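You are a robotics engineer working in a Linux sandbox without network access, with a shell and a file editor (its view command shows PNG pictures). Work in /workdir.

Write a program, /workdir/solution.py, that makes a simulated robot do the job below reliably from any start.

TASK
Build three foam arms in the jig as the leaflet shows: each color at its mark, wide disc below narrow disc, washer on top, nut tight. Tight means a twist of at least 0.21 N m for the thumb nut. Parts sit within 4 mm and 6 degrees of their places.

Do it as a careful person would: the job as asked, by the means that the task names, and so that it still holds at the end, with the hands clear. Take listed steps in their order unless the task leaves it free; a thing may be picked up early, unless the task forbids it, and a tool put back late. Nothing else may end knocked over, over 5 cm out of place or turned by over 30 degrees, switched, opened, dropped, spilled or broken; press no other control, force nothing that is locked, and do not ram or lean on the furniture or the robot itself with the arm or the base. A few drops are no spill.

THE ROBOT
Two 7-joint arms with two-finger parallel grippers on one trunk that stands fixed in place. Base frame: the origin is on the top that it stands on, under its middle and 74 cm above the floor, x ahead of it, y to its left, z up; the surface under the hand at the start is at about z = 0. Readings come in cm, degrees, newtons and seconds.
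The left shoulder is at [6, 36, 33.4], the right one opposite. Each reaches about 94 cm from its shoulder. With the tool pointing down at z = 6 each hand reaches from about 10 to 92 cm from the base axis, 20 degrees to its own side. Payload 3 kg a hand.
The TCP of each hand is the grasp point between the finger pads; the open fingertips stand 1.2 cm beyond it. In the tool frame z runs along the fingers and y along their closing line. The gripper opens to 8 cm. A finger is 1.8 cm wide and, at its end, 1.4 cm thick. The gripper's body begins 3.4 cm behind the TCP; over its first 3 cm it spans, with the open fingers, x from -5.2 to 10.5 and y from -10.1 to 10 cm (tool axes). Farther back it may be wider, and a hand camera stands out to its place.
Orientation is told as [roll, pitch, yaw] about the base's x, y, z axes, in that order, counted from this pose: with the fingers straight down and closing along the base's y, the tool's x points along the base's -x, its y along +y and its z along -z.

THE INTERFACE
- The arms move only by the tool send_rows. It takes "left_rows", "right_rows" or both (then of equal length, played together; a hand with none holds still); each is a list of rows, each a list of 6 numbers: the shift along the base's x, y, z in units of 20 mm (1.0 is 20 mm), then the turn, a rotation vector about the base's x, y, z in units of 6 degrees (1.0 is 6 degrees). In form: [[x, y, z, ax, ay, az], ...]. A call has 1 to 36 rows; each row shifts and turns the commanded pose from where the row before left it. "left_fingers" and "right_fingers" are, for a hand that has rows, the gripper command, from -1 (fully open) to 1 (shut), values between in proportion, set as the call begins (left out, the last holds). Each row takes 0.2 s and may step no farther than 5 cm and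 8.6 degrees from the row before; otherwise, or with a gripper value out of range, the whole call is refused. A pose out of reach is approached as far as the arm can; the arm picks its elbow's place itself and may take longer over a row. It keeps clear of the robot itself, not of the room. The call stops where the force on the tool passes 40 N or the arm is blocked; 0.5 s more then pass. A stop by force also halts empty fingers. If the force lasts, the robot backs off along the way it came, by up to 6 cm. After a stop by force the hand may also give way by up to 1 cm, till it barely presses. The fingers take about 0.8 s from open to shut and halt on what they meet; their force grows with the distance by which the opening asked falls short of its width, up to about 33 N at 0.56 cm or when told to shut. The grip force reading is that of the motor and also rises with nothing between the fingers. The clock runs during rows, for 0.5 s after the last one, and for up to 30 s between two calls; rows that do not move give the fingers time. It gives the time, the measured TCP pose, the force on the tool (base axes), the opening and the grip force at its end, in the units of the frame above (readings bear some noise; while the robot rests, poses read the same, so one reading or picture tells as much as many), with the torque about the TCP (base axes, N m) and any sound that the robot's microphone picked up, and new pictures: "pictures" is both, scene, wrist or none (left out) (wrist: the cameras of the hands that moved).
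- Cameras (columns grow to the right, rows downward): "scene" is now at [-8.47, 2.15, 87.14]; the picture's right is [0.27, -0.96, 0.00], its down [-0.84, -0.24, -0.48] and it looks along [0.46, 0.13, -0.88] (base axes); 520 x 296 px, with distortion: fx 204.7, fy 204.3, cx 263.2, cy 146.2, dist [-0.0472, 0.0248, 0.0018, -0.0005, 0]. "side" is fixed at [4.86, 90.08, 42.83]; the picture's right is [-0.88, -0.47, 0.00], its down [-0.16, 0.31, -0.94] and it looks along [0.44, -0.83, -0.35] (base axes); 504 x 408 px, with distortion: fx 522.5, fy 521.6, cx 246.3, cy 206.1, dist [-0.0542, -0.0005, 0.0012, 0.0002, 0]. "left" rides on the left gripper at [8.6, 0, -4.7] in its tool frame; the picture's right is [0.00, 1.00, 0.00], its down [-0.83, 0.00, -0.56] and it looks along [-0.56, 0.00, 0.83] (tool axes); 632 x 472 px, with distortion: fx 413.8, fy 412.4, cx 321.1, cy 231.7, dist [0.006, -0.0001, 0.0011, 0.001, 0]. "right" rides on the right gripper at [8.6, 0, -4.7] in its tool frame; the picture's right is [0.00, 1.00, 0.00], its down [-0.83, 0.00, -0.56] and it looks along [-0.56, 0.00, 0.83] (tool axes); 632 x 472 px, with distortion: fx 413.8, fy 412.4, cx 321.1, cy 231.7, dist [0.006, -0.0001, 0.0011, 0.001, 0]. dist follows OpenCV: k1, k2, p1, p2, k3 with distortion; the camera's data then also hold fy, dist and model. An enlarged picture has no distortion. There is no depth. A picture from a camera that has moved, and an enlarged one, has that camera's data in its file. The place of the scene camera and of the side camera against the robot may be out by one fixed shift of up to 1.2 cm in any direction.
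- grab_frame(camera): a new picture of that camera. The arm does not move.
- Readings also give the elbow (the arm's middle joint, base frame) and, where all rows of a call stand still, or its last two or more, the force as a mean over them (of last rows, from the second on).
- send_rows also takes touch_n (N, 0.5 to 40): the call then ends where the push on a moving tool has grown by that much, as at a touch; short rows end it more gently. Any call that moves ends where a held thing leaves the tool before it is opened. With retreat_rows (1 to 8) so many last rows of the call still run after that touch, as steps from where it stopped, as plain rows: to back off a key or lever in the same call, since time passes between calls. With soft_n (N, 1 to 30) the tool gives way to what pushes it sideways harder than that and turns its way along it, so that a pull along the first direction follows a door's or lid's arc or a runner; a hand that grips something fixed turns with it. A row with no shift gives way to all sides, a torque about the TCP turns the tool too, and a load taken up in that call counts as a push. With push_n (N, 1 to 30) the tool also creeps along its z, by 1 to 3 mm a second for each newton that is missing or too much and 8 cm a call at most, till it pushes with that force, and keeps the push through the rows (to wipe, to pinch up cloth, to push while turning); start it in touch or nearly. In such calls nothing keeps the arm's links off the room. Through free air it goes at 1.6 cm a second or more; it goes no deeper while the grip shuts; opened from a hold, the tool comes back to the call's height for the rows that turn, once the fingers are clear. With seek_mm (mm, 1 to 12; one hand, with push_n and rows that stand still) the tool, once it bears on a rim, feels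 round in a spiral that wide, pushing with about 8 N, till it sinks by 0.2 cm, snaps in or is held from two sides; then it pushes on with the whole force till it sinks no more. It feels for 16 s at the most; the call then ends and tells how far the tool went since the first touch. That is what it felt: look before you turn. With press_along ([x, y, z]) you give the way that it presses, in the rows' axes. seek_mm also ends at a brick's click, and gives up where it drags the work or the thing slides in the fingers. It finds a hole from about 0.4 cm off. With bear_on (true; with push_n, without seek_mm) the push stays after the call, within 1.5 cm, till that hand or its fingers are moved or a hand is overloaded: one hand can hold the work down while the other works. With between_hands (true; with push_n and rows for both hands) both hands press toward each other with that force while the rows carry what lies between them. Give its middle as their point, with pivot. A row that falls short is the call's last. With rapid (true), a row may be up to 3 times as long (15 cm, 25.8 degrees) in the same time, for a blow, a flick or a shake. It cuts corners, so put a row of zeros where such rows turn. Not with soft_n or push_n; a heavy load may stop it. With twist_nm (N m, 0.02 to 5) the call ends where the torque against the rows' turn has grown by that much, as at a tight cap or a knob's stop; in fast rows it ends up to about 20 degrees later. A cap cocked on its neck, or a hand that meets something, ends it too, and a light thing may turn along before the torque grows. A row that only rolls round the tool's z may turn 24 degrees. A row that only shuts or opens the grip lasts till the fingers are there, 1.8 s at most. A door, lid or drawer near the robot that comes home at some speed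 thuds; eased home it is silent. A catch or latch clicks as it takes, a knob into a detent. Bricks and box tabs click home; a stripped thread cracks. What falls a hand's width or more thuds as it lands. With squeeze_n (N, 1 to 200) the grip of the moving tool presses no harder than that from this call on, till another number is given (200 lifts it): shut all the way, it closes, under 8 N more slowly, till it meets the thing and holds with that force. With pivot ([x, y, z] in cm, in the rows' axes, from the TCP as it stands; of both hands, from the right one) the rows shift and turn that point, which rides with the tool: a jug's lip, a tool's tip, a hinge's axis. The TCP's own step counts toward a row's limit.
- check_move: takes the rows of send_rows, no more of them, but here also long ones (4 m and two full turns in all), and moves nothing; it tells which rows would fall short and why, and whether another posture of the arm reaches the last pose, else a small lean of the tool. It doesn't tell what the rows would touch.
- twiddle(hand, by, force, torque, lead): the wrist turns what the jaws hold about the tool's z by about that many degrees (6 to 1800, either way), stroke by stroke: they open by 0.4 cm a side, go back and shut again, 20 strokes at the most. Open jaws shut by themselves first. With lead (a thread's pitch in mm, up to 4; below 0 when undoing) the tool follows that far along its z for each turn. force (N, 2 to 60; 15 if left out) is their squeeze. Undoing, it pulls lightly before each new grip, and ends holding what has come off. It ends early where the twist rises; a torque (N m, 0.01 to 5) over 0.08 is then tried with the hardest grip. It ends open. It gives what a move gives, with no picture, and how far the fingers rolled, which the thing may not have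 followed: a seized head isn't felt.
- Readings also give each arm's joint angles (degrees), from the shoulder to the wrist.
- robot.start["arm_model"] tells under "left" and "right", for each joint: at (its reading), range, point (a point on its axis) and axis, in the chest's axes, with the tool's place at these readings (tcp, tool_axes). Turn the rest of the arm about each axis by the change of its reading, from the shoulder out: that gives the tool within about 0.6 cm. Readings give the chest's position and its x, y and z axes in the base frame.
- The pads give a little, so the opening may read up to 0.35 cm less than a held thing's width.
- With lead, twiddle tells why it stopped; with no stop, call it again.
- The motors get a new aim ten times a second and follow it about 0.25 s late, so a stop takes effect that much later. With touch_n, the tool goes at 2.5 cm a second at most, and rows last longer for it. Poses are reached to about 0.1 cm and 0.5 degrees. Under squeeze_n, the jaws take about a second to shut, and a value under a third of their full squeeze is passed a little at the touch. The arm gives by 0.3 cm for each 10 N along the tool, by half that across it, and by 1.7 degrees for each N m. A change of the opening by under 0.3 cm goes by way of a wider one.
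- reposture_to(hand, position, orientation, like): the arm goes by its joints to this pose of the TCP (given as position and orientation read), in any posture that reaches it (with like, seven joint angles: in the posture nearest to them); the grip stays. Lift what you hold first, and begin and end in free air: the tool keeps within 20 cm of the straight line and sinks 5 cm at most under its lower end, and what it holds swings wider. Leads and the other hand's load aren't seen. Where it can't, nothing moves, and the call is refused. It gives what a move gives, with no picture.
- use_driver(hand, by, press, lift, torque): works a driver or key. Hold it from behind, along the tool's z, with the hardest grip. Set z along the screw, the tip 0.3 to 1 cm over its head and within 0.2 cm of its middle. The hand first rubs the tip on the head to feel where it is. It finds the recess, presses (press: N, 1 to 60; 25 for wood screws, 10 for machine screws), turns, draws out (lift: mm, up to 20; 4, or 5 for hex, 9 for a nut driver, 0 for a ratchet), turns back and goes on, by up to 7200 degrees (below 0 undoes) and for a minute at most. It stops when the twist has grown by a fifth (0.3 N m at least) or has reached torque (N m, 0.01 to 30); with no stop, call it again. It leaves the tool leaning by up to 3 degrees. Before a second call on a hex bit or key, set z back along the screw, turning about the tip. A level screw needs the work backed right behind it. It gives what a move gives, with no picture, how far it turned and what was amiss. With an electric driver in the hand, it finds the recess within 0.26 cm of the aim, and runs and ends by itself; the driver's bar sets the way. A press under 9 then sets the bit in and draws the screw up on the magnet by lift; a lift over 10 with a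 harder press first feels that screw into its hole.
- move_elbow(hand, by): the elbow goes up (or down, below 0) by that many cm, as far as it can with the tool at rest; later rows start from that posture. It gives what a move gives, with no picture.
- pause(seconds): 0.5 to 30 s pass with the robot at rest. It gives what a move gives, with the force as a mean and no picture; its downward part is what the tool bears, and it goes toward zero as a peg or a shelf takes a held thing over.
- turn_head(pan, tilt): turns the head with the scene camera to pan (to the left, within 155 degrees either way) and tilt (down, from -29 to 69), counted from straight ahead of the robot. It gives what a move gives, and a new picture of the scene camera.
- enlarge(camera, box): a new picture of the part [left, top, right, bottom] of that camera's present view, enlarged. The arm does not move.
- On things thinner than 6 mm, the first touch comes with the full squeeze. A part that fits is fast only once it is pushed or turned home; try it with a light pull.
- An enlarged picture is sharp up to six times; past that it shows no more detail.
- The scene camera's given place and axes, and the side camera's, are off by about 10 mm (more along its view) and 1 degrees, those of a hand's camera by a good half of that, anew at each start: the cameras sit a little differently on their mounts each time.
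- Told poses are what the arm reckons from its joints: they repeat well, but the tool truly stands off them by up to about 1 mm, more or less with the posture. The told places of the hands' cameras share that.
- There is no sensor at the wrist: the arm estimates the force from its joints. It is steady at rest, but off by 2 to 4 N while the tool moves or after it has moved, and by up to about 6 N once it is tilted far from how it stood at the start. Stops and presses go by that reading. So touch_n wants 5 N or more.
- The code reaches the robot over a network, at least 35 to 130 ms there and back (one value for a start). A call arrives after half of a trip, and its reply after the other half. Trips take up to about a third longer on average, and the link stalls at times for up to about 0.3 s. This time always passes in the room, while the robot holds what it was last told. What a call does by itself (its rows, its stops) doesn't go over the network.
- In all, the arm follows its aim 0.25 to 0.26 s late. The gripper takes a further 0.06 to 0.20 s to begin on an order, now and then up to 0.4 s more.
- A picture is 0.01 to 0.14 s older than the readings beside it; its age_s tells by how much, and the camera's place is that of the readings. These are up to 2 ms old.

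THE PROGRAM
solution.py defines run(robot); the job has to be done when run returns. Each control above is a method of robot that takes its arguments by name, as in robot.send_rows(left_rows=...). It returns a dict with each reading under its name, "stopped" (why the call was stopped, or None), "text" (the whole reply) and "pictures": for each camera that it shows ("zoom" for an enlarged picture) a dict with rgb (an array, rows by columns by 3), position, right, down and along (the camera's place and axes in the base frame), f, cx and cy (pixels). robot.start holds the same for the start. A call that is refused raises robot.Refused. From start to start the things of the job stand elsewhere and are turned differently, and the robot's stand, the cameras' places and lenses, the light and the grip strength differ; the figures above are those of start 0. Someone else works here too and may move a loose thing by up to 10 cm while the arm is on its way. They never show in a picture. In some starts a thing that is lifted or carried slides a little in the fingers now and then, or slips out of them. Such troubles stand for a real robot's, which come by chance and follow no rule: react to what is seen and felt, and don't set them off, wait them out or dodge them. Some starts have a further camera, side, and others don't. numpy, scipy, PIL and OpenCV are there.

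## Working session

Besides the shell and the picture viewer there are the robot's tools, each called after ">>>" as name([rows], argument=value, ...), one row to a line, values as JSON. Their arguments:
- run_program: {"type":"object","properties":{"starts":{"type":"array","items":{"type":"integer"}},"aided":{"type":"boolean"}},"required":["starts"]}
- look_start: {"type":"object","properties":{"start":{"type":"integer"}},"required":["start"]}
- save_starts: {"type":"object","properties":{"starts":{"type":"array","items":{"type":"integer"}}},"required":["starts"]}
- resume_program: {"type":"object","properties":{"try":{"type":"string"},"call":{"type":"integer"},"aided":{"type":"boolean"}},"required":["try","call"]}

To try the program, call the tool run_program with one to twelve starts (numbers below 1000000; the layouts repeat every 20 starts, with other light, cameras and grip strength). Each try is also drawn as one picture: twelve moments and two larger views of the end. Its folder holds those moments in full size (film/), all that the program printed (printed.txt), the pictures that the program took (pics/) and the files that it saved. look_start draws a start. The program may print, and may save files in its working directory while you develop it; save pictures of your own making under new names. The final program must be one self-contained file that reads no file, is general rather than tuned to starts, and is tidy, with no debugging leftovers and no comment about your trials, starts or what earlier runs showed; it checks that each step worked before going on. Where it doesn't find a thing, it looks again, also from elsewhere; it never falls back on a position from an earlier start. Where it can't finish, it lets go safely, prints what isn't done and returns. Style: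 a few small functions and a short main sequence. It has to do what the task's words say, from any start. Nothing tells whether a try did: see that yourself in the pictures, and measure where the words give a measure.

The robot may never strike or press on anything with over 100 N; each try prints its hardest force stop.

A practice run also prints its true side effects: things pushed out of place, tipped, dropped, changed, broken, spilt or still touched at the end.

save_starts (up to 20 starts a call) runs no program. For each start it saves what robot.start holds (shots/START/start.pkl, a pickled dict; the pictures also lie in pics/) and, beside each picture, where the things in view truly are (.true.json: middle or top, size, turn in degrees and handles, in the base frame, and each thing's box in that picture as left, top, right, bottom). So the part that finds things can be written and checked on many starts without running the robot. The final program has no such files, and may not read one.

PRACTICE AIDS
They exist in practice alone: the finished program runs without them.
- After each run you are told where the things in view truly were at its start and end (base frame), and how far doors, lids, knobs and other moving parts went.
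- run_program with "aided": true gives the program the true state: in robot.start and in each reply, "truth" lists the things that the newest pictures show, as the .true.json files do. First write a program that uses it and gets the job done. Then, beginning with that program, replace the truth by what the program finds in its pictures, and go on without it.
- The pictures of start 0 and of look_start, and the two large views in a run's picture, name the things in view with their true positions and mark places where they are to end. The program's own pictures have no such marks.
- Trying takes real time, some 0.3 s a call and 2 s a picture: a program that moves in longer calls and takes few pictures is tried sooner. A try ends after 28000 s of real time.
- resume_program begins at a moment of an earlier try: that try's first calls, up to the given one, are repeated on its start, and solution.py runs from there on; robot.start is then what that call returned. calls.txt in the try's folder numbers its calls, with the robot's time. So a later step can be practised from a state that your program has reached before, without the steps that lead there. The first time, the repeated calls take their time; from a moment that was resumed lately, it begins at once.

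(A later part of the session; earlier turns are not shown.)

```bash
cd /workdir && ls && ls dev src runs | head -120 && wc -l src/*.py && cat dev/build.sh && cat src/a_base.py src/b_vision.py
```

```text
dev
pics
runs
shots
solution.py
src
start0
view
dev:
base.py
build.sh
c1.py
data.py
e1.py
e2.py
e3.py
e4.py
e5.py
e6.py
e7.py
e8.py
e9.py
ex.py
k2.py
kin.py
mk.sh
mont.py
t1.py
t10.py
t2.py
t3.py
t4.py
t5.py
t6.py
t7.py
t8.py
t9.py
v.py

runs:
002_start1
003_start0
004_start0
005_start0
006_start0
007_start0
008_start0
009_start0
010_start0
010_start20
011_start0
012_start0
013_start0
014_start0
014_start10
014_start12
014_start13
014_start16
014_start17
014_start19
014_start2
014_start3
014_start5
014_start6
014_start8

src:
a_base.py
b_vision.py
c_things.py
d_arm.py
e_cell.py
f_task.py
   69 src/a_base.py
  151 src/b_vision.py
  344 src/c_things.py
  146 src/d_arm.py
  237 src/e_cell.py
  473 src/f_task.py
 1420 total
#!/bin/bash
# build.sh [hook files] : solution.py = src/* (+ dev hooks)
cd /workdir; cat src/[a-f]_*.py "$@" > solution.py
"""Builds three foam arms in the jig: spindles, wide discs, narrow discs, washers, nuts.

Lengths are in cm and angles in degrees. A pose is a position and a matrix of axes.
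"""
import contextlib
import functools
import itertools
from dataclasses import dataclass

import cv2
import numpy as np
from scipy.ndimage import gaussian_filter1d, maximum_filter
from scipy.spatial.transform import Rotation

X, Y, UP = np.eye(3)
TOOL_DOWN = np.diag([-1.0, 1.0, -1.0])

# The kit. Heights count from the table; a spindle's stations count from its middle.
BOARD_TOP, PLATE_TOP, SOCKET_TOP, TIP_TOP = 1.2, 2.0, 4.4, 18.0
SOCKET_PITCH, LABEL_X, LEAFLET_LEAN = 9.0, -3.92, 31.0
FOOT, SLEEVE = (0.57, -8.0, -5.2), (1.09, -5.2, 0.5)  # radius, from, to
COLLAR, THREAD = (1.59, 0.5, 0.9), (0.37, 0.9, 7.7)
THREAD_LEAD = 0.125
ROUND = {  # kind: radius, height
    'wide green disc': (2.9, 2.5), 'narrow green disc': (2.4, 2.5),
    'wide blue disc': (2.6, 2.5), 'narrow blue disc': (2.1, 2.5),
    'wide pink disc': (2.3, 2.5), 'narrow pink disc': (1.8, 2.5),
    'washer': (1.6, 0.8), 'nut': (1.38, 1.4),
}
STEPS = {  # the leaflet's steps in order, with the height of each seated part's middle
    'spindle': 10.0, 'wide {} disc': 12.15, 'narrow {} disc': 14.65, 'washer': 16.3, 'nut': 17.4,
}
COLOURS = ('green', 'blue', 'pink')
CHROMA = {'green': (-0.72, -0.59), 'blue': (-0.72, 0.34), 'pink': (0.66, 0.24), 'grey': (0.0, 0.0)}


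class Setback(Exception):
    """A step did not work and may be tried again."""


# ---------------------------------------------------------------- geometry

def unit(v):
    return v / np.maximum(np.linalg.norm(v, axis=-1, keepdims=True), 1e-9)


def turn(vector):
    """The matrix of a rotation vector."""
    return Rotation.from_rotvec(vector, degrees=True).as_matrix()


def turn_of(matrix):
    """The rotation vector of a matrix."""
    return Rotation.from_matrix(matrix).as_rotvec(degrees=True)


def angle(a, b):
    return np.degrees(np.arccos(np.clip(unit(a) @ unit(b), -1, 1)))


def swing(a, b):
    """The least rotation that takes direction a to direction b."""
    return turn(unit(np.cross(a, b)) * angle(a, b))


def pointing_down(yaw, pitch=0.0):
    """Tool axes; a positive pitch raises the camera's side of the hand."""
    return turn(UP * yaw) @ turn(Y * pitch) @ TOOL_DOWN


# ---------------------------------------------------------------- pictures and edge fits

class View:
    """A picture with its camera. `mount` corrects the told camera pose, in camera axes."""

    def __init__(self, picture, mount, cast):
        self.rgb = np.float32(picture['rgb'])
        self.told = (np.array(picture['position'], float),
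                     np.array([picture['right'], picture['down'], picture['along']], float).T)
        self.focal = np.array([picture['f'], picture.get('fy', picture['f'])])
        self.middle = np.array([picture['cx'], picture['cy']])
        self.dist = picture.get('dist', np.zeros(5))
        self.cast = cast
        self.hidden = np.zeros(self.rgb.shape[:2], np.uint8)
        self.set_mount(mount)

    def set_mount(self, mount):
        place, axes = self.told
        self.eye, self.axes = place + axes @ mount[:3], axes @ turn(mount[3:6])

    def project(self, points):
        local = (points - self.eye) @ self.axes
        flat = np.clip(local[..., :2] / np.maximum(local[..., 2:], 0.1), -3, 3)
        x, y = flat[..., 0], flat[..., 1]
        k1, k2, p1, p2 = self.dist[:4]
        r2 = np.minimum(x * x + y * y, 1.5)
        gain = 1 + r2 * (k1 + r2 * k2) + 2 * (p1 * y + p2 * x)
        return np.stack([x * gain + p2 * r2, y * gain + p1 * r2], -1) * self.focal + self.middle

    def on_level(self, point, z):
        """The point on the same line of sight at another height."""
        return self.eye + (point - self.eye) * (z - self.eye[2]) / (point[2] - self.eye[2])

    def hide(self, points):
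        cv2.fillConvexPoly(self.hidden, cv2.convexHull(np.int32(self.project(points))), 1)

    def scale(self, point):
        """Pixels per cm at a point."""
        return self.focal[0] / max((point - self.eye) @ self.axes[:, 2], 1.0)

    def shows(self, pixels):
        """Which pixels lie in the picture and not behind the fingers."""
        column, row = np.moveaxis(np.int32(np.round(pixels)), -1, 0)
        height, width = self.hidden.shape
        inside = (column > 1) & (column < width - 2) & (row > 1) & (row < height - 2)
        return inside & (self.hidden[row * inside, column * inside] == 0)

    def sample(self, pixels, image=None):
        grid = np.float32(pixels).reshape(-1, pixels.shape[-2], 2)
        image = self.rgb if image is None else image
        values = cv2.remap(image, grid, None, cv2.INTER_LINEAR, borderMode=cv2.BORDER_REPLICATE)
        return values.reshape(pixels.shape[:-1] + image.shape[2:])

    def chroma(self, rgb):
        """Log red and log blue against green, less the camera's colour cast."""
        log = np.log(rgb + 6)
        return log[..., [0, 2]] - log[..., 1:2] - self.cast


CONTRAST = np.float32([[0.33, 0.34, 0.33], [0.9, -0.9, 0], [0, -0.9, 0.9]]).T


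def edge_profiles(view, pixels, normals, reach):
    """Edge strength at steps of half a pixel across an outline."""
    steps = np.arange(-np.ceil(reach) - 3, np.ceil(reach) + 3.1, 0.5)
    tangents = normals[:, ::-1] * [1, -1]
    across = pixels[:, None] + steps[:, None] * normals[:, None]
    rgb = np.mean([view.sample(across + side * tangents[:, None]) for side in (-1.5, 0, 1.5)], 0)
    slope = gaussian_filter1d(rgb @ CONTRAST, 2.0, axis=1, order=1, mode='nearest')
    return steps, 2 * np.linalg.norm(slope, axis=2) / (rgb.mean((1, 2))[:, None] + 15)


def find_edges(view, points, tangents, reach):
    """For outline points: the pixel of the edge next to each, its normal and its strength."""
    pixels = view.project(points)
    normals = unit(view.project(points + 0.01 * tangents) - pixels)[:, ::-1] * [1, -1]
    reach = max(reach * view.scale(points.mean(0)), 1.5)
    steps, strength = edge_profiles(view, pixels, normals, reach)
    before, here, after = strength[:, :-2], strength[:, 1:-1], strength[:, 2:]
    steps = steps[1:-1]
    peaks = (here >= before) & (here > after) & (np.abs(steps) <= reach)
    merit = peaks * np.sqrt(here) * np.exp(-0.7 * (steps / reach) ** 2)
    best = np.arange(len(points)), merit.argmax(1)
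    bend = np.minimum(before[best] - 2 * here[best] + after[best], -1e-9)
    offset = steps[best[1]] + np.clip(0.25 * (before[best] - after[best]) / bend, -0.25, 0.25)
    found = pixels + offset[:, None] * normals
    return found, normals, here[best] * peaks[best] * view.shows(found)


def fit(views, outline, guess, spread, reaches):
    """Moves a model until its outline lies on the pictures' edges.

    outline(values, view) gives points, tangents and how well each can be seen. `spread`
    is how far each value may be from the guess, `reaches` how far each pass seeks edges.
    Returns the values and, for each view, the share of the outline that lies on an edge.
    """
    guess, spread = np.array(guess, float), np.array(spread, float)
    values, nudges = guess.copy(), np.diag(spread * 1e-3)
    for reach in reaches:
        slopes, misses, weights, slacks, shares = [], [], [], [], []
        for view in views:
            points, tangents, plain = outline(values, view)
            pixels = view.project(points)
            use = (plain > 0) & view.shows(pixels)
            if use.sum() < 8:
                shares.append(0.0)
                continue
            found, normals, strength = find_edges(view, points[use], tangents[use], reach)
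            scale = view.scale(points[use].mean(0))
            moved = [view.project(outline(values + nudge, view)[0][use]) for nudge in nudges]
            slopes.append(((moved - pixels[use]) * normals).sum(2).T * 1e3)
            misses.append(((found - pixels[use]) * normals).sum(1))
            weights.append(np.clip(strength / 0.04, 0, 1) ** 2 * plain[use])
            slacks.append(np.full(use.sum(), max(0.3 * reach * scale, 0.6)))
            shares.append(weights[-1] @ (abs(misses[-1]) < 0.7 + 0.025 * scale) / plain[use].sum())
        if not slopes:
            break
        slope, miss, weight, slack = map(np.concatenate, (slopes, misses, weights, slacks))
        step = np.zeros(len(values))
        for _ in range(6):
            trust = weight / (1 + ((miss - slope @ step) / slack) ** 2) ** 2 / (2 * slack) ** 2
            step = np.linalg.solve(slope.T * trust @ slope + np.eye(len(values)),
                                   slope.T * trust @ miss + (guess - values) / spread)
        values = values + step * spread
    return values, shares


def segment(start, end, count):
    """Points and tangents along a straight edge, short of its ends."""
    start, end = np.array(start, float), np.array(end, float)
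    points = start + np.linspace(0.1, 0.9, count)[:, None] * (end - start)
    return points, np.tile(unit(end - start), (count, 1))


def rectangle(x, y, z, half_x, half_y, count):
    corners = [(x + a * half_x, y + b * half_y, z) for a, b in ((1, 1), (-1, 1), (-1, -1), (1, -1))]
    return [segment(corners[i - 1], corners[i], count) for i in range(4)]


def joined(pieces):
    return tuple(map(np.concatenate, zip(*pieces)))


def ground_plan(view, middle, half_x, half_y, step, yaw=0.0):
    """Grid points on a level plane, and the picture's colour at each."""
    along_x, along_y = np.meshgrid(np.arange(-half_x, half_x + 1e-6, step),
                                   np.arange(-half_y, half_y + 1e-6, step), indexing='ij')
    points = middle + np.dstack([along_x, along_y, 0 * along_x]) @ turn(UP * yaw).T
    return points, view.sample(view.project(points))
```

```bash
cd /workdir && cat src/c_things.py
```

```text
# ---------------------------------------------------------------- the jig and the leaflet

@dataclass
class Frame:
    """A place on the table with a heading."""
    origin: np.ndarray
    yaw: float

    @property
    def axes(self):
        return turn(UP * self.yaw)

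    def point(self, x, y, z):
        return self.origin + self.axes @ [x, y, z]


SOCKETS = (SOCKET_PITCH, 0.0, -SOCKET_PITCH)
JIG_EDGES = joined(rectangle(-1, 0, PLATE_TOP, 4.5, 13.5, 20) + [
    edge for y in SOCKETS for edge in
    rectangle(0, y, SOCKET_TOP, 1.45, 1.45, 10) + rectangle(LABEL_X, y, PLATE_TOP, 1.02, 2.98, 10)])
LEAFLET_AXES = turn(Y * LEAFLET_LEAN)
LEAFLET_EDGES = joined([segment((0, -21, 0.5), (0, 21, 0.5), 30)] + [
    segment((0, y, 0.5), (0, y, 0.5) + 22 * LEAFLET_AXES[:, 2], 40) for y in (-21, 21)])


def placed(edges, origin, yaw):
    points, tangents = (part @ turn(UP * yaw).T for part in edges)
    return points + origin, tangents, np.ones(len(points))


def spot_jig(view):
    """The rough place of the middle socket, by the grey plate with three labels, or None."""
    step = 0.25
    x, y = np.meshgrid(np.arange(-8, 8.1, step), np.arange(-15, 15.1, step), indexing='ij')
    label = (abs(x - LABEL_X) < 1) & (abs((y + 4.5) % SOCKET_PITCH - 4.5) < 3)
    pattern = np.float32(label | (abs(x + 1) > 4.5) | (abs(y) > 13.5))
    ahead = view.on_level(view.eye + view.axes[:, 2], PLATE_TOP)
    best, jig = 0.65, None
    for yaw in range(-40, 41, 4):
        points, rgb = ground_plan(view, ahead, 28, 36, step, yaw)
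        chroma = view.chroma(cv2.blur(rgb, (3, 3)))
        vivid = np.where(np.linalg.norm(chroma, axis=2) > 0.55, 0.45, chroma @ [1, -1])
        match = cv2.matchTemplate(np.float32(vivid), pattern, cv2.TM_CCOEFF_NORMED)
        row, column = np.unravel_index(match.argmax(), match.shape)
        if match.max() > best:
            middle = points[row + x.shape[0] // 2, column + x.shape[1] // 2]
            best, jig = match.max(), Frame(middle * [1, 1, 0], yaw)
    return jig


def fit_jig(views, jig, mount, mount_spread, reaches):
    """Fits the jig's pose together with the camera's mount; also gives the worst edge share."""
    def outline(values, view):
        view.set_mount(values[:6])
        return placed(JIG_EDGES, values[6:9], values[9])

    values, shares = fit(views, outline, np.r_[mount, jig.origin, jig.yaw],
                         [mount_spread] * 6 + [1, 1, 0.03, 3], reaches)
    for view in views:
        view.set_mount(values[:6])
    return Frame(values[6:9], values[9]), values[:6], min(shares)


def patch_chroma(view, jig, x, y, half_x, half_y):
    rgb = ground_plan(view, jig.point(x, y, PLATE_TOP), half_x, half_y, 0.2, jig.yaw)[1]
    return np.median(view.chroma(rgb), (0, 1))


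def colour_cast(view, jig):
    """The camera's colour cast, from the bluish grey of the jig's plate."""
    return view.cast + patch_chroma(view, jig, 0, 0, 3, 13) - [-0.035, 0.05]


def read_marks(view, jig):
    """For each colour, how far along the jig the socket at its label lies."""
    def colour_at(y):
        seen = patch_chroma(view, jig, LABEL_X, y, 0.8, 2.6)
        return max(COLOURS, key=lambda colour: unit(np.array(CHROMA[colour])) @ seen)

    return {colour_at(y): y for y in SOCKETS}


def fit_leaflet(views, jig):
    """The middle of the leaflet's lower edge, sought behind the board."""
    def outline(values, _):
        return placed(LEAFLET_EDGES, [*values[:2], 0], values[2])

    fits = [fit(views, outline, [*jig.point(17.8, y, 0)[:2], jig.yaw], [1, 2, 2], (1.2, 0.8, 0.4, 0.2))
            for y in np.arange(-9, 10, 1.5)]
    (x, y, yaw), _ = max(fits, key=lambda found: sum(found[1]))
    return Frame(np.array([x, y, 0]), yaw)


# ---------------------------------------------------------------- the parts and their outlines

@dataclass(eq=False)
class Part:
    """A part's z runs along its hole; a spindle's runs from its foot to its tip."""
    kind: str
    centre: np.ndarray
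    axes: np.ndarray
    share: float = 0.0

    @property
    def axis(self):
        return self.axes[:, 2]

    @property
    def tilt(self):
        return min(angle(self.axis, UP), angle(self.axis, -UP))

    def moved(self, shift, rotation):
        return Part(self.kind, self.centre + shift, turn(rotation) @ self.axes)

    def out_of(self, place, axes):
        """The part in base axes, if it was given in those of a pose."""
        return Part(self.kind, place + axes @ self.centre, axes @ self.axes, self.share)

    def into(self, place, axes):
        return self.out_of(-place @ axes, axes.T)

    def sections(self):
        """The part as cylinders: radius, from, to."""
        if self.kind == 'spindle':
            return [FOOT, SLEEVE, COLLAR, THREAD]
        radius, height = ROUND[self.kind]
        return [(radius, -height / 2, height / 2)]

    def surface(self, every=4):
        return self.centre + np.concatenate([
            radius * CIRCLE[::every] + UP * z for radius, low, high in self.sections()
            for z in np.linspace(low, high, int(high - low) + 2)]) @ self.axes.T

    def bottom(self):
        return self.surface()[:, 2].min()


CIRCLE = np.array([[np.cos(a), np.sin(a), 0] for a in np.arange(64) * np.pi / 32])


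def rim(eye, radius, z, outward, every=1, weight=1.0):
    """The circle at one end of a cylinder about z; `outward` is the way that its face looks."""
    ring = CIRCLE[::every]
    facing = ((eye[2] - z) * outward > 0) | (ring @ eye > radius)
    return radius * ring + UP * z, ring[:, [1, 0, 2]] * [-1, 1, 0], facing * weight


def flanks(eye, radius, low, high, count, weight=1.0):
    """The two straight sides of a cylinder about z."""
    distance = max(np.hypot(*eye[:2]), 1e-6)
    limb = np.arccos(min(radius / distance, 1)) * np.array([-1, 1]) + np.arctan2(eye[1], eye[0])
    plain = np.full(count, weight * (distance > 1.5 * radius))
    return [(*segment((x, y, low), (x, y, high), count), plain)
            for x, y in zip(radius * np.cos(limb), radius * np.sin(limb))]


def behind(points, eye, radius, z):
    """Which points a disc at height z hides from the eye."""
    share = (z - points[:, 2]) / (eye[2] - points[:, 2] + 1e-9)
    crossing = points[:, :2] + share[:, None] * (eye[:2] - points[:, :2])
    return (share > 1e-3) & (share < 1) & (np.linalg.norm(crossing, axis=1) < radius + 0.05)


def round_outline(kind, eye):
    radius, height = ROUND[kind]
    way = np.copysign(1, eye[2])
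    top, faint = way * height / 2, 0.3 if kind == 'washer' else 0.6
    open_to_eye = abs(eye[2] - top) > 0.4 * np.hypot(*eye[:2])
    hole = rim(eye, 0.44, top - way * (0 if kind == 'nut' else 0.1), way, 2, 0.7 * open_to_eye)
    return joined([rim(eye, radius, top, way), rim(eye, radius, -top, -way, 1, faint), hole]
                  + flanks(eye, radius, -top, top, int(4 * height), faint))


def foot_edges(eye):
    """The long edges and the end of a spindle's square foot."""
    half, low, high = FOOT
    pieces = []
    for a, b in ((X, Y), (Y, -X), (-X, -Y), (-Y, X)):
        corner, seen = half * (a + b), (eye @ a > half, eye @ b > half)
        pieces.append((*segment(corner + UP * low, corner + UP * high, 8), np.full(8, 0.7 * any(seen))))
        pieces.append((*segment(corner + UP * low, half * (a - b) + UP * low, 4), np.full(4, 0.7 * seen[0])))
    return pieces


def spindle_outline(eye):
    points, tangents, plain = joined(
        flanks(eye, *SLEEVE, 20) + flanks(eye, *THREAD, 20) + foot_edges(eye)
        + [rim(eye, SLEEVE[0], SLEEVE[1], -1, 2), rim(eye, COLLAR[0], COLLAR[1], -1, 2),
           rim(eye, COLLAR[0], COLLAR[2], 1, 2), rim(eye, 0.3, 8.0, 1, 8)])
    for radius, z in ((COLLAR[0], COLLAR[1]), (COLLAR[0], COLLAR[2]), SLEEVE[:2]):
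        plain[behind(points, eye, radius, z)] = 0
    return points, tangents, plain


def outline_of(part, view):
    eye = (view.eye - part.centre) @ part.axes
    points, tangents, plain = (spindle_outline(eye) if part.kind == 'spindle'
                               else round_outline(part.kind, eye))
    return points @ part.axes.T + part.centre, tangents @ part.axes.T, plain


WIDE_SEARCH, NEAR_SEARCH = (0.8, 0.5, 0.3, 0.15, 0.08), (0.35, 0.25, 0.15, 0.08, 0.05)


def fit_part(view, part, shifts, turns, reaches):
    """Fits a part that may shift by about the given vectors and turn by the given turns."""
    shifts, turns = np.reshape(shifts, (-1, 3)), np.reshape(turns, (-1, 3))

    def posed(values):
        return part.moved(values[:len(shifts)] @ shifts, values[len(shifts):] @ turns)

    count = len(shifts) + len(turns)
    values, shares = fit([view], lambda values, _: outline_of(posed(values), view),
                         np.zeros(count), np.ones(count), reaches)
    fitted = posed(values)
    fitted.share = shares[0]
    return fitted


def best_of(parts):
    return max(parts, key=lambda part: part.share)


# ---------------------------------------------------------------- finding loose parts

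PLAN_STEP, PLAN_LEVEL = 0.2, 2.4
LEVEL_SHIFTS = 0.6 * np.array([X, Y])


def hue_of(kind):
    return kind.split()[1] if 'disc' in kind else 'grey'


def likeness(view, rgb, kind):
    """How much colours look like a kind of part, up to a constant."""
    off = np.linalg.norm(view.chroma(rgb) - CHROMA[hue_of(kind)], axis=-1)
    if 'disc' in kind:
        return np.float32(np.exp(-0.5 * (off / 0.25) ** 2))
    light = np.log(rgb.mean(-1) + 6) * (-1 if kind == 'nut' else 1)
    return np.float32(0.6 * np.exp(-0.5 * (off / 0.14) ** 2) + 0.8 * light)


def shifted(plan, offset):
    shift = np.float32([[1, 0, -offset[1] / PLAN_STEP], [0, 1, -offset[0] / PLAN_STEP]])
    return cv2.warpAffine(plan, shift, plan.shape[::-1], borderMode=cv2.BORDER_REPLICATE)


def peaks(response, least, most):
    top = np.flatnonzero((response == maximum_filter(response, 15)) & (response > least))
    return top[np.argsort(-response.flat[top])][:most]


def blobs(like, usable, radius):
    """Where in a ground plan a patch of some size stands out all round."""
    inner = cv2.GaussianBlur(cv2.morphologyEx(like, cv2.MORPH_CLOSE, np.ones((7, 7))), (0, 0), 2.5)
    outer = np.sort([shifted(like, way * (radius + 0.9)) for way in CIRCLE[::4]], 0)[8:15].mean(0)
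    return peaks(cv2.GaussianBlur(inner - outer, (0, 0), 2) * usable, 0.16, 14)


def bars(like, usable):
    """Where in a ground plan a bar like a spindle's sleeve stands out, and along which way."""
    ways, responses = CIRCLE[:32:2], []
    for way in ways:
        along = np.mean([shifted(like, way * t) for t in np.linspace(-2.4, 2.4, 7)], 0)
        beside = [shifted(along, np.cross(UP, way) * t) for t in (-1.9, 1.9, -0.6, 0.6)]
        responses.append(np.minimum(*beside[2:]) - np.maximum(*beside[:2]))
    response = cv2.GaussianBlur(np.max(responses, 0), (0, 0), 2) * usable
    return [(at, ways[np.argmax(responses, 0).flat[at]]) for at in peaks(response, 0.25, 8)]


def resting(view, kind, point, axes, level):
    """A part on the line of sight through a point, with its lowest point at a level."""
    height = level - Part(kind, np.zeros(3), axes).bottom()
    return Part(kind, view.on_level(point, height), axes)


def has_colour(view, part):
    """Whether the part's face has the colour of its kind, and is dark or light as it should be."""
    radius, low, high = SLEEVE if part.kind == 'spindle' else part.sections()[0]
    middle = part.centre + part.axis * (low + high) / 2
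    inner, outer = (view.sample(view.project(middle + CIRCLE * size))
                    for size in (0.6 * radius, radius + 1.2))
    off = np.linalg.norm(np.median(view.chroma(inner), 0) - CHROMA[hue_of(part.kind)])
    if 'disc' in part.kind:
        return off < 0.35
    return off < 0.2 and (np.median(inner) < np.median(outer)) == (part.kind == 'nut')


def fit_round(view, kind, point):
    """The pose that best explains a blob: flat if that fits, else leaning or on its side."""
    flat = best_of([fit_part(view, resting(view, kind, point, np.eye(3), level),
                             LEVEL_SHIFTS, [], WIDE_SEARCH) for level in (BOARD_TOP, 0, PLATE_TOP)])
    if flat.share > 0.93:
        return flat
    leans = [turn(way * 35) for way in CIRCLE[::8]] + [turn(way * 90) for way in CIRCLE[:32:8]]
    tilted = best_of([fit_part(view, resting(view, kind, point, axes, 0.5), np.diag([0.6, 0.6, 0.5]),
                               15 * axes.T[:2], WIDE_SEARCH) for axes in leans + [np.eye(3)]])
    return tilted if tilted.share > flat.share + 0.06 else flat


def lying_axes(way, roll=0.0):
    return np.array([np.cross(UP, way), UP, way]).T @ turn(UP * roll)


def fit_spindle(view, point, way):
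    """The pose of a lying spindle whose sleeve is seen at a point."""
    sleeve = view.on_level(point, 3.2)
    return best_of([fit_part(view, Part('spindle', sleeve + ahead * to_tip, lying_axes(to_tip)),
                             0.6 * np.eye(3), [6 * UP, 3 * np.cross(UP, way)], (1.0,) + WIDE_SEARCH)
                    for to_tip in (way, -way) for ahead in (1.5, 2.5, 3.5, 4.5)])


def with_roll(view, spindle):
    """The spindle fitted anew, with the turn of its square foot."""
    fits = [fit_part(view, spindle.moved(0, spindle.axis * roll), 0.3 * np.eye(3),
                     spindle.axes.T * [[2], [2], [8]], NEAR_SEARCH) for roll in range(-30, 46, 15)]
    return best_of(fits)


def sightings(view, is_free):
    """Guesses at what lies in a picture: a kind, a point and, for a spindle, its direction."""
    points, rgb = ground_plan(view, view.on_level(view.eye + view.axes[:, 2], PLAN_LEVEL), 28, 36, PLAN_STEP)
    usable = view.shows(view.project(points)) & is_free(points)
    points = points.reshape(-1, 3)

    def like(kind):
        return cv2.GaussianBlur(likeness(view, rgb, kind), (0, 0), 0.8)

    for kind in [f'wide {colour} disc' for colour in COLOURS]:
        yield from ((kind, points[at], None) for at in blobs(like(kind), usable, ROUND[kind][0]))
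    yield from (('spindle', points[at], way) for at, way in bars(like('spindle'), usable))
    for kind in ('washer', 'nut'):
        yield from ((kind, points[at], None) for at in blobs(like(kind), usable, ROUND[kind][0]))


def identify(view, kind, point, way):
    """The part at a sighting in an enlarged picture, or None."""
    if kind == 'spindle':
        part = with_roll(view, fit_spindle(view, point, way))
    else:
        part = best_of([fit_round(view, name, point) for name in {kind, kind.replace('wide', 'narrow')}])
    return part if part.share > 0.6 and has_colour(view, part) else None
```

```bash
cd /workdir && cat src/d_arm.py src/e_cell.py
```

```text
# ---------------------------------------------------------------- the arms' shape and reach

PARKED = np.array([0.0, -30, 0, 85, 0, 125, 0])
LINKS = np.array([  # spheres: joint, distance along its axis, distance along joint 6's, radius
    (2, 0, 0, 7.3), (3, -6.5, 0, 6.8), (3, 6.5, 0, 6.8), (4, -28, 0, 7), (4, -19, 0, 6.5),
    (4, -10, 6, 5.5), (4, 0, 8, 6), (4, 0, 0, 6.3), (6, -13, 0, 6.3), (6, -7, 0, 6), (6, -2.5, 0, 5.5)])
PALM = np.array(  # spheres in tool axes: x, y, z, radius
    [(x, y, -4.9, 1.8) for x in (-1.7, 0, 1.7) for y in np.linspace(-8.7, 8.7, 11)]
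    + [(0, y, -7.6, 3.6) for y in np.linspace(-7, 7, 5)]
    + [(-3.7, y, -4.9, 1.8) for y in (-1.5, 0, 1.5)]
    + [(8.3, y, -5.7, 2.7) for y in (-1, 1)] + [(5, 0, -7, 2.6), (10, 0, -8, 3)])
FINGER = np.array([(x, y, z, r) for x in (-0.6, 0.6) for y, z, r in
                   ((0.3, 0.9, 0.3), (1.15, 0.9, 0.3), (0.75, 0.2, 0.7))]
                  + [(0, 1.1, -1, 1.15), (0, 1.6, -2.5, 1.6)])


def hand_spheres(opening):
    finger = FINGER + [0, opening / 2, 0, 0]
    return np.concatenate([PALM, finger, finger * [1, -1, 1, 1]])


def carried(spheres, places, axes):
    """The centres of spheres given in tool axes, for many tool poses."""
    return places[:, None] + spheres[:, :3] @ axes.transpose(0, 2, 1)


def rotation_vectors(matrices):
    sine = (matrices[:, [2, 0, 1], [1, 2, 0]] - matrices[:, [1, 2, 0], [2, 0, 1]]) / 2
    cosine = (np.trace(matrices, axis1=1, axis2=2) - 1) / 2
    return unit(sine) * np.arctan2(np.linalg.norm(sine, axis=1), cosine)[:, None]


def pose_in(readings, name):
    axes = Rotation.from_euler('xyz', readings[name + '_orientation'], degrees=True).as_matrix()
    return np.array(readings[name + '_position'], float), axes @ TOOL_DOWN


class Arm:
    """One arm's kinematics, and what is known of its hand camera."""

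    def __init__(self, start, name):
        model, chest = start['arm_model'][name], np.array(start['chest position'])
        self.name = name
        self.rest, (self.low, self.high) = np.array(model['at']), np.array(model['range']).T
        self.points, self.hinges = np.array(model['point']) + chest, unit(np.array(model['axis']))
        self.tcp, self.tool = np.array(model['tcp']) + chest, np.array(model['tool_axes']).T
        place, axes = pose_in(start, name)
        camera = start['pictures'][name]
        self.lens, self.sight = (camera['position'] - place) @ axes, np.array(camera['along']) @ axes
        self.mount, self.cast, self.jig = np.zeros(6), np.zeros(2), None

    def chain(self, joints):
        """For many postures: the tool's place and axes, and each joint's point and axis."""
        axes, shift = np.tile(np.eye(3), (len(joints), 1, 1)), np.zeros((len(joints), 3))
        points, hinges = [], []
        for point, hinge, bend in zip(self.points, self.hinges, np.radians(joints - self.rest).T):
            points.append(axes @ point + shift)
            hinges.append(axes @ hinge)
            cross, bend = np.cross(np.eye(3), hinge), bend[:, None, None]
            axes = axes @ (np.eye(3) + np.sin(bend) * cross + (1 - np.cos(bend)) * (cross @ cross))
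            shift = points[-1] - axes @ point
        return axes @ self.tcp + shift, axes @ self.tool, np.stack(points, 1), np.stack(hinges, 1)

    def solve(self, places, axes, joints, rounds, ease=0.0):
        """Postures for many poses, and which were reached; `ease` draws joints off their limits."""
        for left in range(rounds, 0, -1):
            tcp, tool, points, hinges = self.chain(joints)
            miss = np.c_[places - tcp, 20 * rotation_vectors(axes @ tool.transpose(0, 2, 1))]
            effect = np.concatenate([np.cross(hinges, tcp[:, None] - points), 20 * hinges], 2)
            wish = np.clip(joints, self.low + 25, self.high - 25) - joints * [1, 1, 1.3, 1, 1, 1, 1]
            wish = np.radians(wish) * ease * (left > 6)
            rest = miss[:, :, None] - effect.transpose(0, 2, 1) @ wish[:, :, None]
            gram = effect.transpose(0, 2, 1) @ effect + 2 * np.eye(6)
            step = wish + (effect @ np.linalg.solve(gram, rest))[:, :, 0]
            step *= 0.4 / np.maximum(abs(step).max(1, keepdims=True), 0.4)
            joints = np.clip(joints + np.degrees(step), self.low + 2, self.high - 2)
        return joints, np.linalg.norm(miss, axis=1) < 0.05

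    def seeds(self, places, wrists):
        """Elbow-up postures that face the places, with various wrists."""
        away = places - self.points[0]
        joints = np.tile([0.0, 10, 0, 125, 0, 55, 0], (len(places), 1))
        joints[:, 0] = np.degrees(np.arctan2(away[:, 1], away[:, 0]))
        joints[:, [4, 6]] = wrists
        return joints

    def links(self, joints):
        _, _, points, hinges = self.chain(joints)
        joint = LINKS[:, 0].astype(int)
        return points[:, joint] + hinges[:, joint] * LINKS[:, 1:2] + hinges[:, 5:6] * LINKS[:, 2:3]

    def strain(self, joints):
        """A cost for postures near a limit or with a twisted elbow."""
        margin = np.minimum(joints - self.low, self.high - joints)
        return np.maximum(14 - margin, 0).sum(1) / 6 + abs(joints[:, 2]) / 40


# ---------------------------------------------------------------- room to move

def box(frame, middle, half):
    return frame.point(*middle), frame.axes, np.array(half, float), False


def post(middle, radius, half_height, axes=np.eye(3)):
    return np.array(middle, float), axes, np.array([radius, 99, half_height]), True


def solids_of(part):
    return [post(part.centre + part.axis * (low + high) / 2, radius, (high - low) / 2, part.axes)
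            for radius, low, high in part.sections()]


def floors(jig):
    """The table, the board and the jig's plate."""
    return [box(jig, (0, 0, -50), (500, 500, 50)), box(jig, (-1, 0, 0), (17, 35, BOARD_TOP)),
            box(jig, (-1, 0, 0), (4.5, 13.5, PLATE_TOP))]


def fixtures(jig, leaflet):
    """The sockets, the leaflet, and the walls ahead and to the right with room to spare."""
    panel = leaflet.point(0, 0, 0.5) + leaflet.axes @ LEAFLET_AXES @ [6, 0, 14.7]
    return [box(jig, (0, y, 0), (1.45, 1.45, SOCKET_TOP)) for y in SOCKETS] + [
        (panel, leaflet.axes @ LEAFLET_AXES, np.array([6.2, 21.3, 15.8]), False),
        box(leaflet, (14, 0, 0), (6, 21.3, 13)),
        box(jig, (88, 0, 0), (50, 500, 500)), box(jig, (0, -116, 0), (500, 50, 500))]


def cradle(spindle):
    """The two bars of the rack under a spindle that lies in it."""
    frame = Frame(spindle.centre * [1, 1, 0], np.degrees(np.arctan2(spindle.axis[1], spindle.axis[0])))
    return [box(frame, (station, 0, 0), (0.9, 3.3, 4.0)) for station in (-6.7, 4.5)]


def gaps(solids, centres, radii):
    """For each set of spheres, its least distance from the solids."""
    least = np.full(len(centres), 50.0)
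    for middle, axes, half, is_round in solids:
        local = abs((centres - middle) @ axes)
        if is_round:
            local[..., 0] = np.hypot(local[..., 0], local[..., 1])
        over = local - half
        distance = np.linalg.norm(np.maximum(over, 0), axis=-1) + np.minimum(over.max(-1), 0)
        least = np.minimum(least, (distance - radii).min(-1))
    return least


# ---------------------------------------------------------------- the robot and what it knows

STILL = [0.0] * 6
HOVER = 24.0


class Cell:
    """The robot, with one arm at work and the other parked, and the things around it."""

    def __init__(self, robot):
        self.robot, self.now = robot, robot.start
        self.arms = [Arm(robot.start, name) for name in ('right', 'left')]
        self.jig = Frame(np.array([36.0, 15, 0]), 0.0)  # until seen: the walls as near as may be
        self.leaflet, self.rack, self.marks = None, [], {}
        self.loose, self.stacks, self.held = [], {colour: [] for colour in COLOURS}, None
        self.random = np.random.default_rng(0)

    def reading(self, name):
        return self.now[f'{self.arm.name}_{name}']

    def pose(self):
        return pose_in(self.now, self.arm.name)

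    def joints(self):
        return np.array(self.reading('joint angles'), float)

    def call(self, control, **arguments):
        try:
            self.now = getattr(self.robot, control)(**arguments)
        except self.robot.Refused as refusal:
            raise Setback(f'{control} was refused: {refusal}') from None
        if self.held and self.reading('grip_width') < width_of(self.held.kind) - 0.8:
            kind, self.held = self.held.kind, None
            raise Setback(f'the {kind} slipped out of the fingers')

    def rows(self, rows, opening=None, **options):
        if opening is not None:
            options[self.arm.name + '_fingers'] = 1 - min(opening, 8) / 4
        options[self.arm.name + '_rows'] = [[float(value) for value in row] for row in rows]
        self.call('send_rows', **options)

    def move(self, place, axes, step=4.8, **options):
        """Goes straight to a pose, and tells whether it got there."""
        here, now = self.pose()
        shift, rotation = place - here, turn_of(axes @ now.T)
        count = min(int(max(np.linalg.norm(shift) / step, np.linalg.norm(rotation) / 8)) + 1, 36)
        self.rows([np.r_[shift / 2, rotation / 6] / count] * count, **options)
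        here, now = self.pose()
        return np.linalg.norm(place - here) < 0.3 and np.linalg.norm(turn_of(axes @ now.T)) < 2

    def go(self, place, axes, **options):
        if not self.move(place, axes, **options):
            raise Setback(f'the hand was held up: {self.now["stopped"]}')

    def grip(self, opening, squeeze=200):
        self.rows([STILL], opening, squeeze_n=squeeze)

    def look(self):
        """A picture of the hand camera; unless a part is held, the fingers are masked."""
        picture = self.robot.grab_frame(camera=self.arm.name)['pictures'][self.arm.name]
        return self.view_of(picture)

    def enlarge(self, view, point, radius):
        """An enlarged picture of what lies within a radius of a point in the present view."""
        size = np.array(view.hidden.shape[::-1])
        half = np.clip(radius * view.scale(point) / size[1], 1 / 10, 1 / 2) * size
        middle = np.clip(view.project(point), half, size - half)
        area = [int(round(edge)) for edge in (*(middle - half), *(middle + half))]
        return self.view_of(self.robot.enlarge(camera=self.arm.name, box=area)['pictures']['zoom'])

    def view_of(self, picture):
        view, (place, axes) = View(picture, self.arm.mount, self.arm.cast), self.pose()
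        finger = np.array([(x, self.reading('grip_width') / 2 + y, z) for x in (-1.2, 1.2)
                           for y, z in ((-0.2, 1.4), (1.7, 1.4), (-0.2, -3.4), (4, -3.4))])
        for side in () if self.held else (-1, 1):
            view.hide(place + finger * [1, side, 1] @ axes.T)
        return view

    def seated(self, colour, step):
        """The part of a step as it should sit, where the working arm reckons the jig to be."""
        jig = self.arm.jig or self.jig
        return Part(step.format(colour), jig.point(0, self.marks[colour], STEPS[step]), jig.axes)

    def obstacles(self, arm, but=None):
        """What an arm must keep clear of, floors aside; `but` is a loose part or a stack's colour."""
        leaflets = [self.leaflet] if self.leaflet else [
            Frame(self.jig.point(17, y, 0), self.jig.yaw) for y in (-25, 5)]
        parts = [part for part in self.loose if part is not but] + [
            self.seated(colour, step) for colour in COLOURS if colour != but for step in self.stacks[colour]]
        other, = (each for each in self.arms if each is not arm)
        links, tcp = other.links(PARKED[None])[0], other.chain(PARKED[None])[0][0]
        return ([solid for leaflet in leaflets for solid in fixtures(self.jig, leaflet)] + self.rack
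                + [solid for part in parts for solid in solids_of(part)]
                + [post(each.points[0] * [1, 1, 0], 10.3, 42) for each in self.arms]
                + [post((0, 0, 0), 5, 90), post(other.points[0], 8, 30), post(tcp + 5 * UP, 11, 7)]
                + [post(centre, radius, radius) for centre, radius in zip(links, LINKS[:, 3])])


def width_of(kind):
    return 2 * (SLEEVE[0] if kind == 'spindle' else ROUND[kind][0])


# ---------------------------------------------------------------- choosing and making a way

@dataclass(eq=False)
class Route:
    """Tool axes and places: the arm travels to the first stop and goes on by straight moves."""
    cost: float
    axes: np.ndarray
    stops: list
    joints: np.ndarray = None
    arm: Arm = None


WRISTS = [(roll, spin) for roll in (0, -110, 110) for spin in (-150, -45, 60)]


def hand_gaps(solids, routes, spheres):
    """For each route, the hand's least distance from the solids along it."""
    stops = np.array([route.stops for route in routes])
    stops = np.concatenate([stops] + [stops[:, 1:] + share * (stops[:, :-1] - stops[:, 1:])
                                      for share in (0.2, 0.5)], 1)
    axes = np.repeat([route.axes for route in routes], stops.shape[1], 0)
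    centres = carried(spheres, stops.reshape(-1, 3), axes)
    return gaps(solids, centres, spheres[:, 3]).reshape(len(routes), -1).min(1)


def best_posture(cell, arm, routes, costs, solids, wrist):
    """The cheapest of the routes that an arm can follow, with its posture at the first stop."""
    wrists = np.array(WRISTS if wrist is None else [(0, wrist)])
    which = np.repeat(np.arange(len(routes)), len(wrists))
    axes, costs = np.array([route.axes for route in routes])[which], costs[which]
    stops = np.array([route.stops for route in routes])[which].transpose(1, 0, 2)
    joints = arm.seeds(stops[-1], np.tile(wrists, (len(routes), 1)))
    joints, _ = arm.solve(stops[-1], axes, joints, 35, ease=0.3)
    worst = np.zeros(len(which))
    for places in stops[::-1]:
        joints, reached = arm.solve(places, axes, joints, 7)
        gap = np.where(reached, gaps(solids, arm.links(joints), LINKS[:, 3]), -1)
        worst = np.maximum(worst, np.where(gap > 0, arm.strain(joints) + np.maximum(3 - gap, 0), np.inf))
    costs = costs + worst + (abs(joints - cell.joints()).max(1) / 150 if arm is cell.arm else 3)
    if wrist is not None:
        costs += np.where(joints[:, 6] < wrist + 20, abs(joints[:, 6] - wrist) / 15, np.inf)
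    best = costs.argmin()
    route = routes[which[best]]
    return Route(costs[best], route.axes, route.stops, joints[best], arm)


def choose(cell, routes, opening, arms, but=None, wrist=None):
    """The cheapest route that one of the arms can follow without touching anything, or None."""
    routes = sorted(routes, key=lambda route: route.cost)
    best, spheres = Route(np.inf, None, None), hand_spheres(opening)
    touchable = floors(cell.jig) + [solid for step in cell.stacks.get(but, [])
                                    for solid in solids_of(cell.seated(but, step))]
    for first in range(0, len(routes), 48):
        if routes[first].cost + 1 > best.cost:
            break
        batch = routes[first:first + 48]
        batch = list(itertools.compress(batch, hand_gaps(touchable, batch, spheres) > 0.1))
        for arm in arms if batch else ():
            solids = cell.obstacles(arm, but)
            gap = hand_gaps(solids, batch, spheres)
            costs = np.array([route.cost for route in batch]) + 3 * np.maximum(1.0 - gap, 0)
            clear = gap > 0.1
            if clear.any():
                found = best_posture(cell, arm, list(itertools.compress(batch, clear)), costs[clear],
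                                     solids + floors(cell.jig), wrist)
                best = min(best, found, key=lambda route: route.cost)
    return best if best.arm else None


def swing_gap(cell, solids, start, goal):
    """The least clearance as the joints go straight between two postures, less what is needed."""
    spheres = hand_spheres(8)
    if cell.held:
        load = cell.held.surface(16)
        spheres = np.r_[spheres, np.c_[load, np.full(len(load), 0.6)]]
    joints = np.linspace(start, goal, int(abs(goal - start).max() / 5) + 5)
    places, axes = cell.arm.chain(joints)[:2]
    gap = np.minimum(gaps(solids, carried(spheres, places, axes), spheres[:, 3]),
                     gaps(solids, cell.arm.links(joints), LINKS[:, 3]))
    stray = np.linalg.norm(places - np.linspace(places[0], places[-1], len(places)), axis=1).max()
    sag = min(places[0, 2], places[-1, 2]) - places[:, 2].min()
    return min(gap.min() - min(2.5, gap[0] - 0.2, gap[-1] - 0.2), 16 - stray, 3.5 - sag)


def way_to(cell, goal):
    """Postures that lead to a goal, by way of raised ones where the straight way is not clear."""
    arm, start = cell.arm, cell.joints()
    solids = cell.obstacles(arm) + floors(cell.jig)
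    if swing_gap(cell, solids, start, goal) >= 0:
        return [goal]
    between = np.repeat(np.linspace(start, goal, 5), 2, 0)
    places, axes = arm.chain(between)[:2]
    places[:, 2] = np.maximum(places[:, 2], 26) + [6, 16] * 5
    raised = arm.solve(places, axes, between, 12)[0]
    spheres, (places, axes) = hand_spheres(8), arm.chain(raised)[:2]
    free = np.minimum(gaps(solids, carried(spheres, places, axes), spheres[:, 3]),
                      gaps(solids, arm.links(raised), LINKS[:, 3])) > 3
    nodes = [start, goal, *raised[free]]

    @functools.cache
    def clear(a, b):
        return swing_gap(cell, solids, nodes[a], nodes[b]) >= 0

    ways = [(0, *stops, 1) for count in (1, 2, 3) for stops in itertools.permutations(range(2, len(nodes)), count)]
    ways.sort(key=lambda way: sum(abs(nodes[a] - nodes[b]).max() + 30 for a, b in zip(way, way[1:])))
    for way in ways:
        if all(map(clear, way, way[1:])):
            return [nodes[index] for index in way[1:]]
    raise Setback('no clear way was found')


def travel(cell, arm, goal):
    """Takes an arm to a posture, after parking the other one."""
    if arm is not cell.arm:
        travel(cell, cell.arm, PARKED)
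        cell.arm = arm
    if abs(goal - cell.joints()).max() < 1:
        return
    for joints in way_to(cell, goal):
        (place,), (axes,) = arm.chain(joints[None])[:2]
        orientation = Rotation.from_matrix(axes @ TOOL_DOWN).as_euler('xyz', degrees=True)
        cell.call('reposture_to', hand=arm.name, position=place.tolist(),
                  orientation=orientation.tolist(), like=joints.tolist())
        if np.linalg.norm(cell.pose()[0] - place) > 1.5:
            raise Setback(f'the arm was held up: {cell.now["stopped"]}')


def rise(cell):
    """Lifts the hand straight up, clear of the parts."""
    place, axes = cell.pose()
    if place[2] < HOVER - 1:
        cell.move(np.r_[place[:2], HOVER], axes)
```

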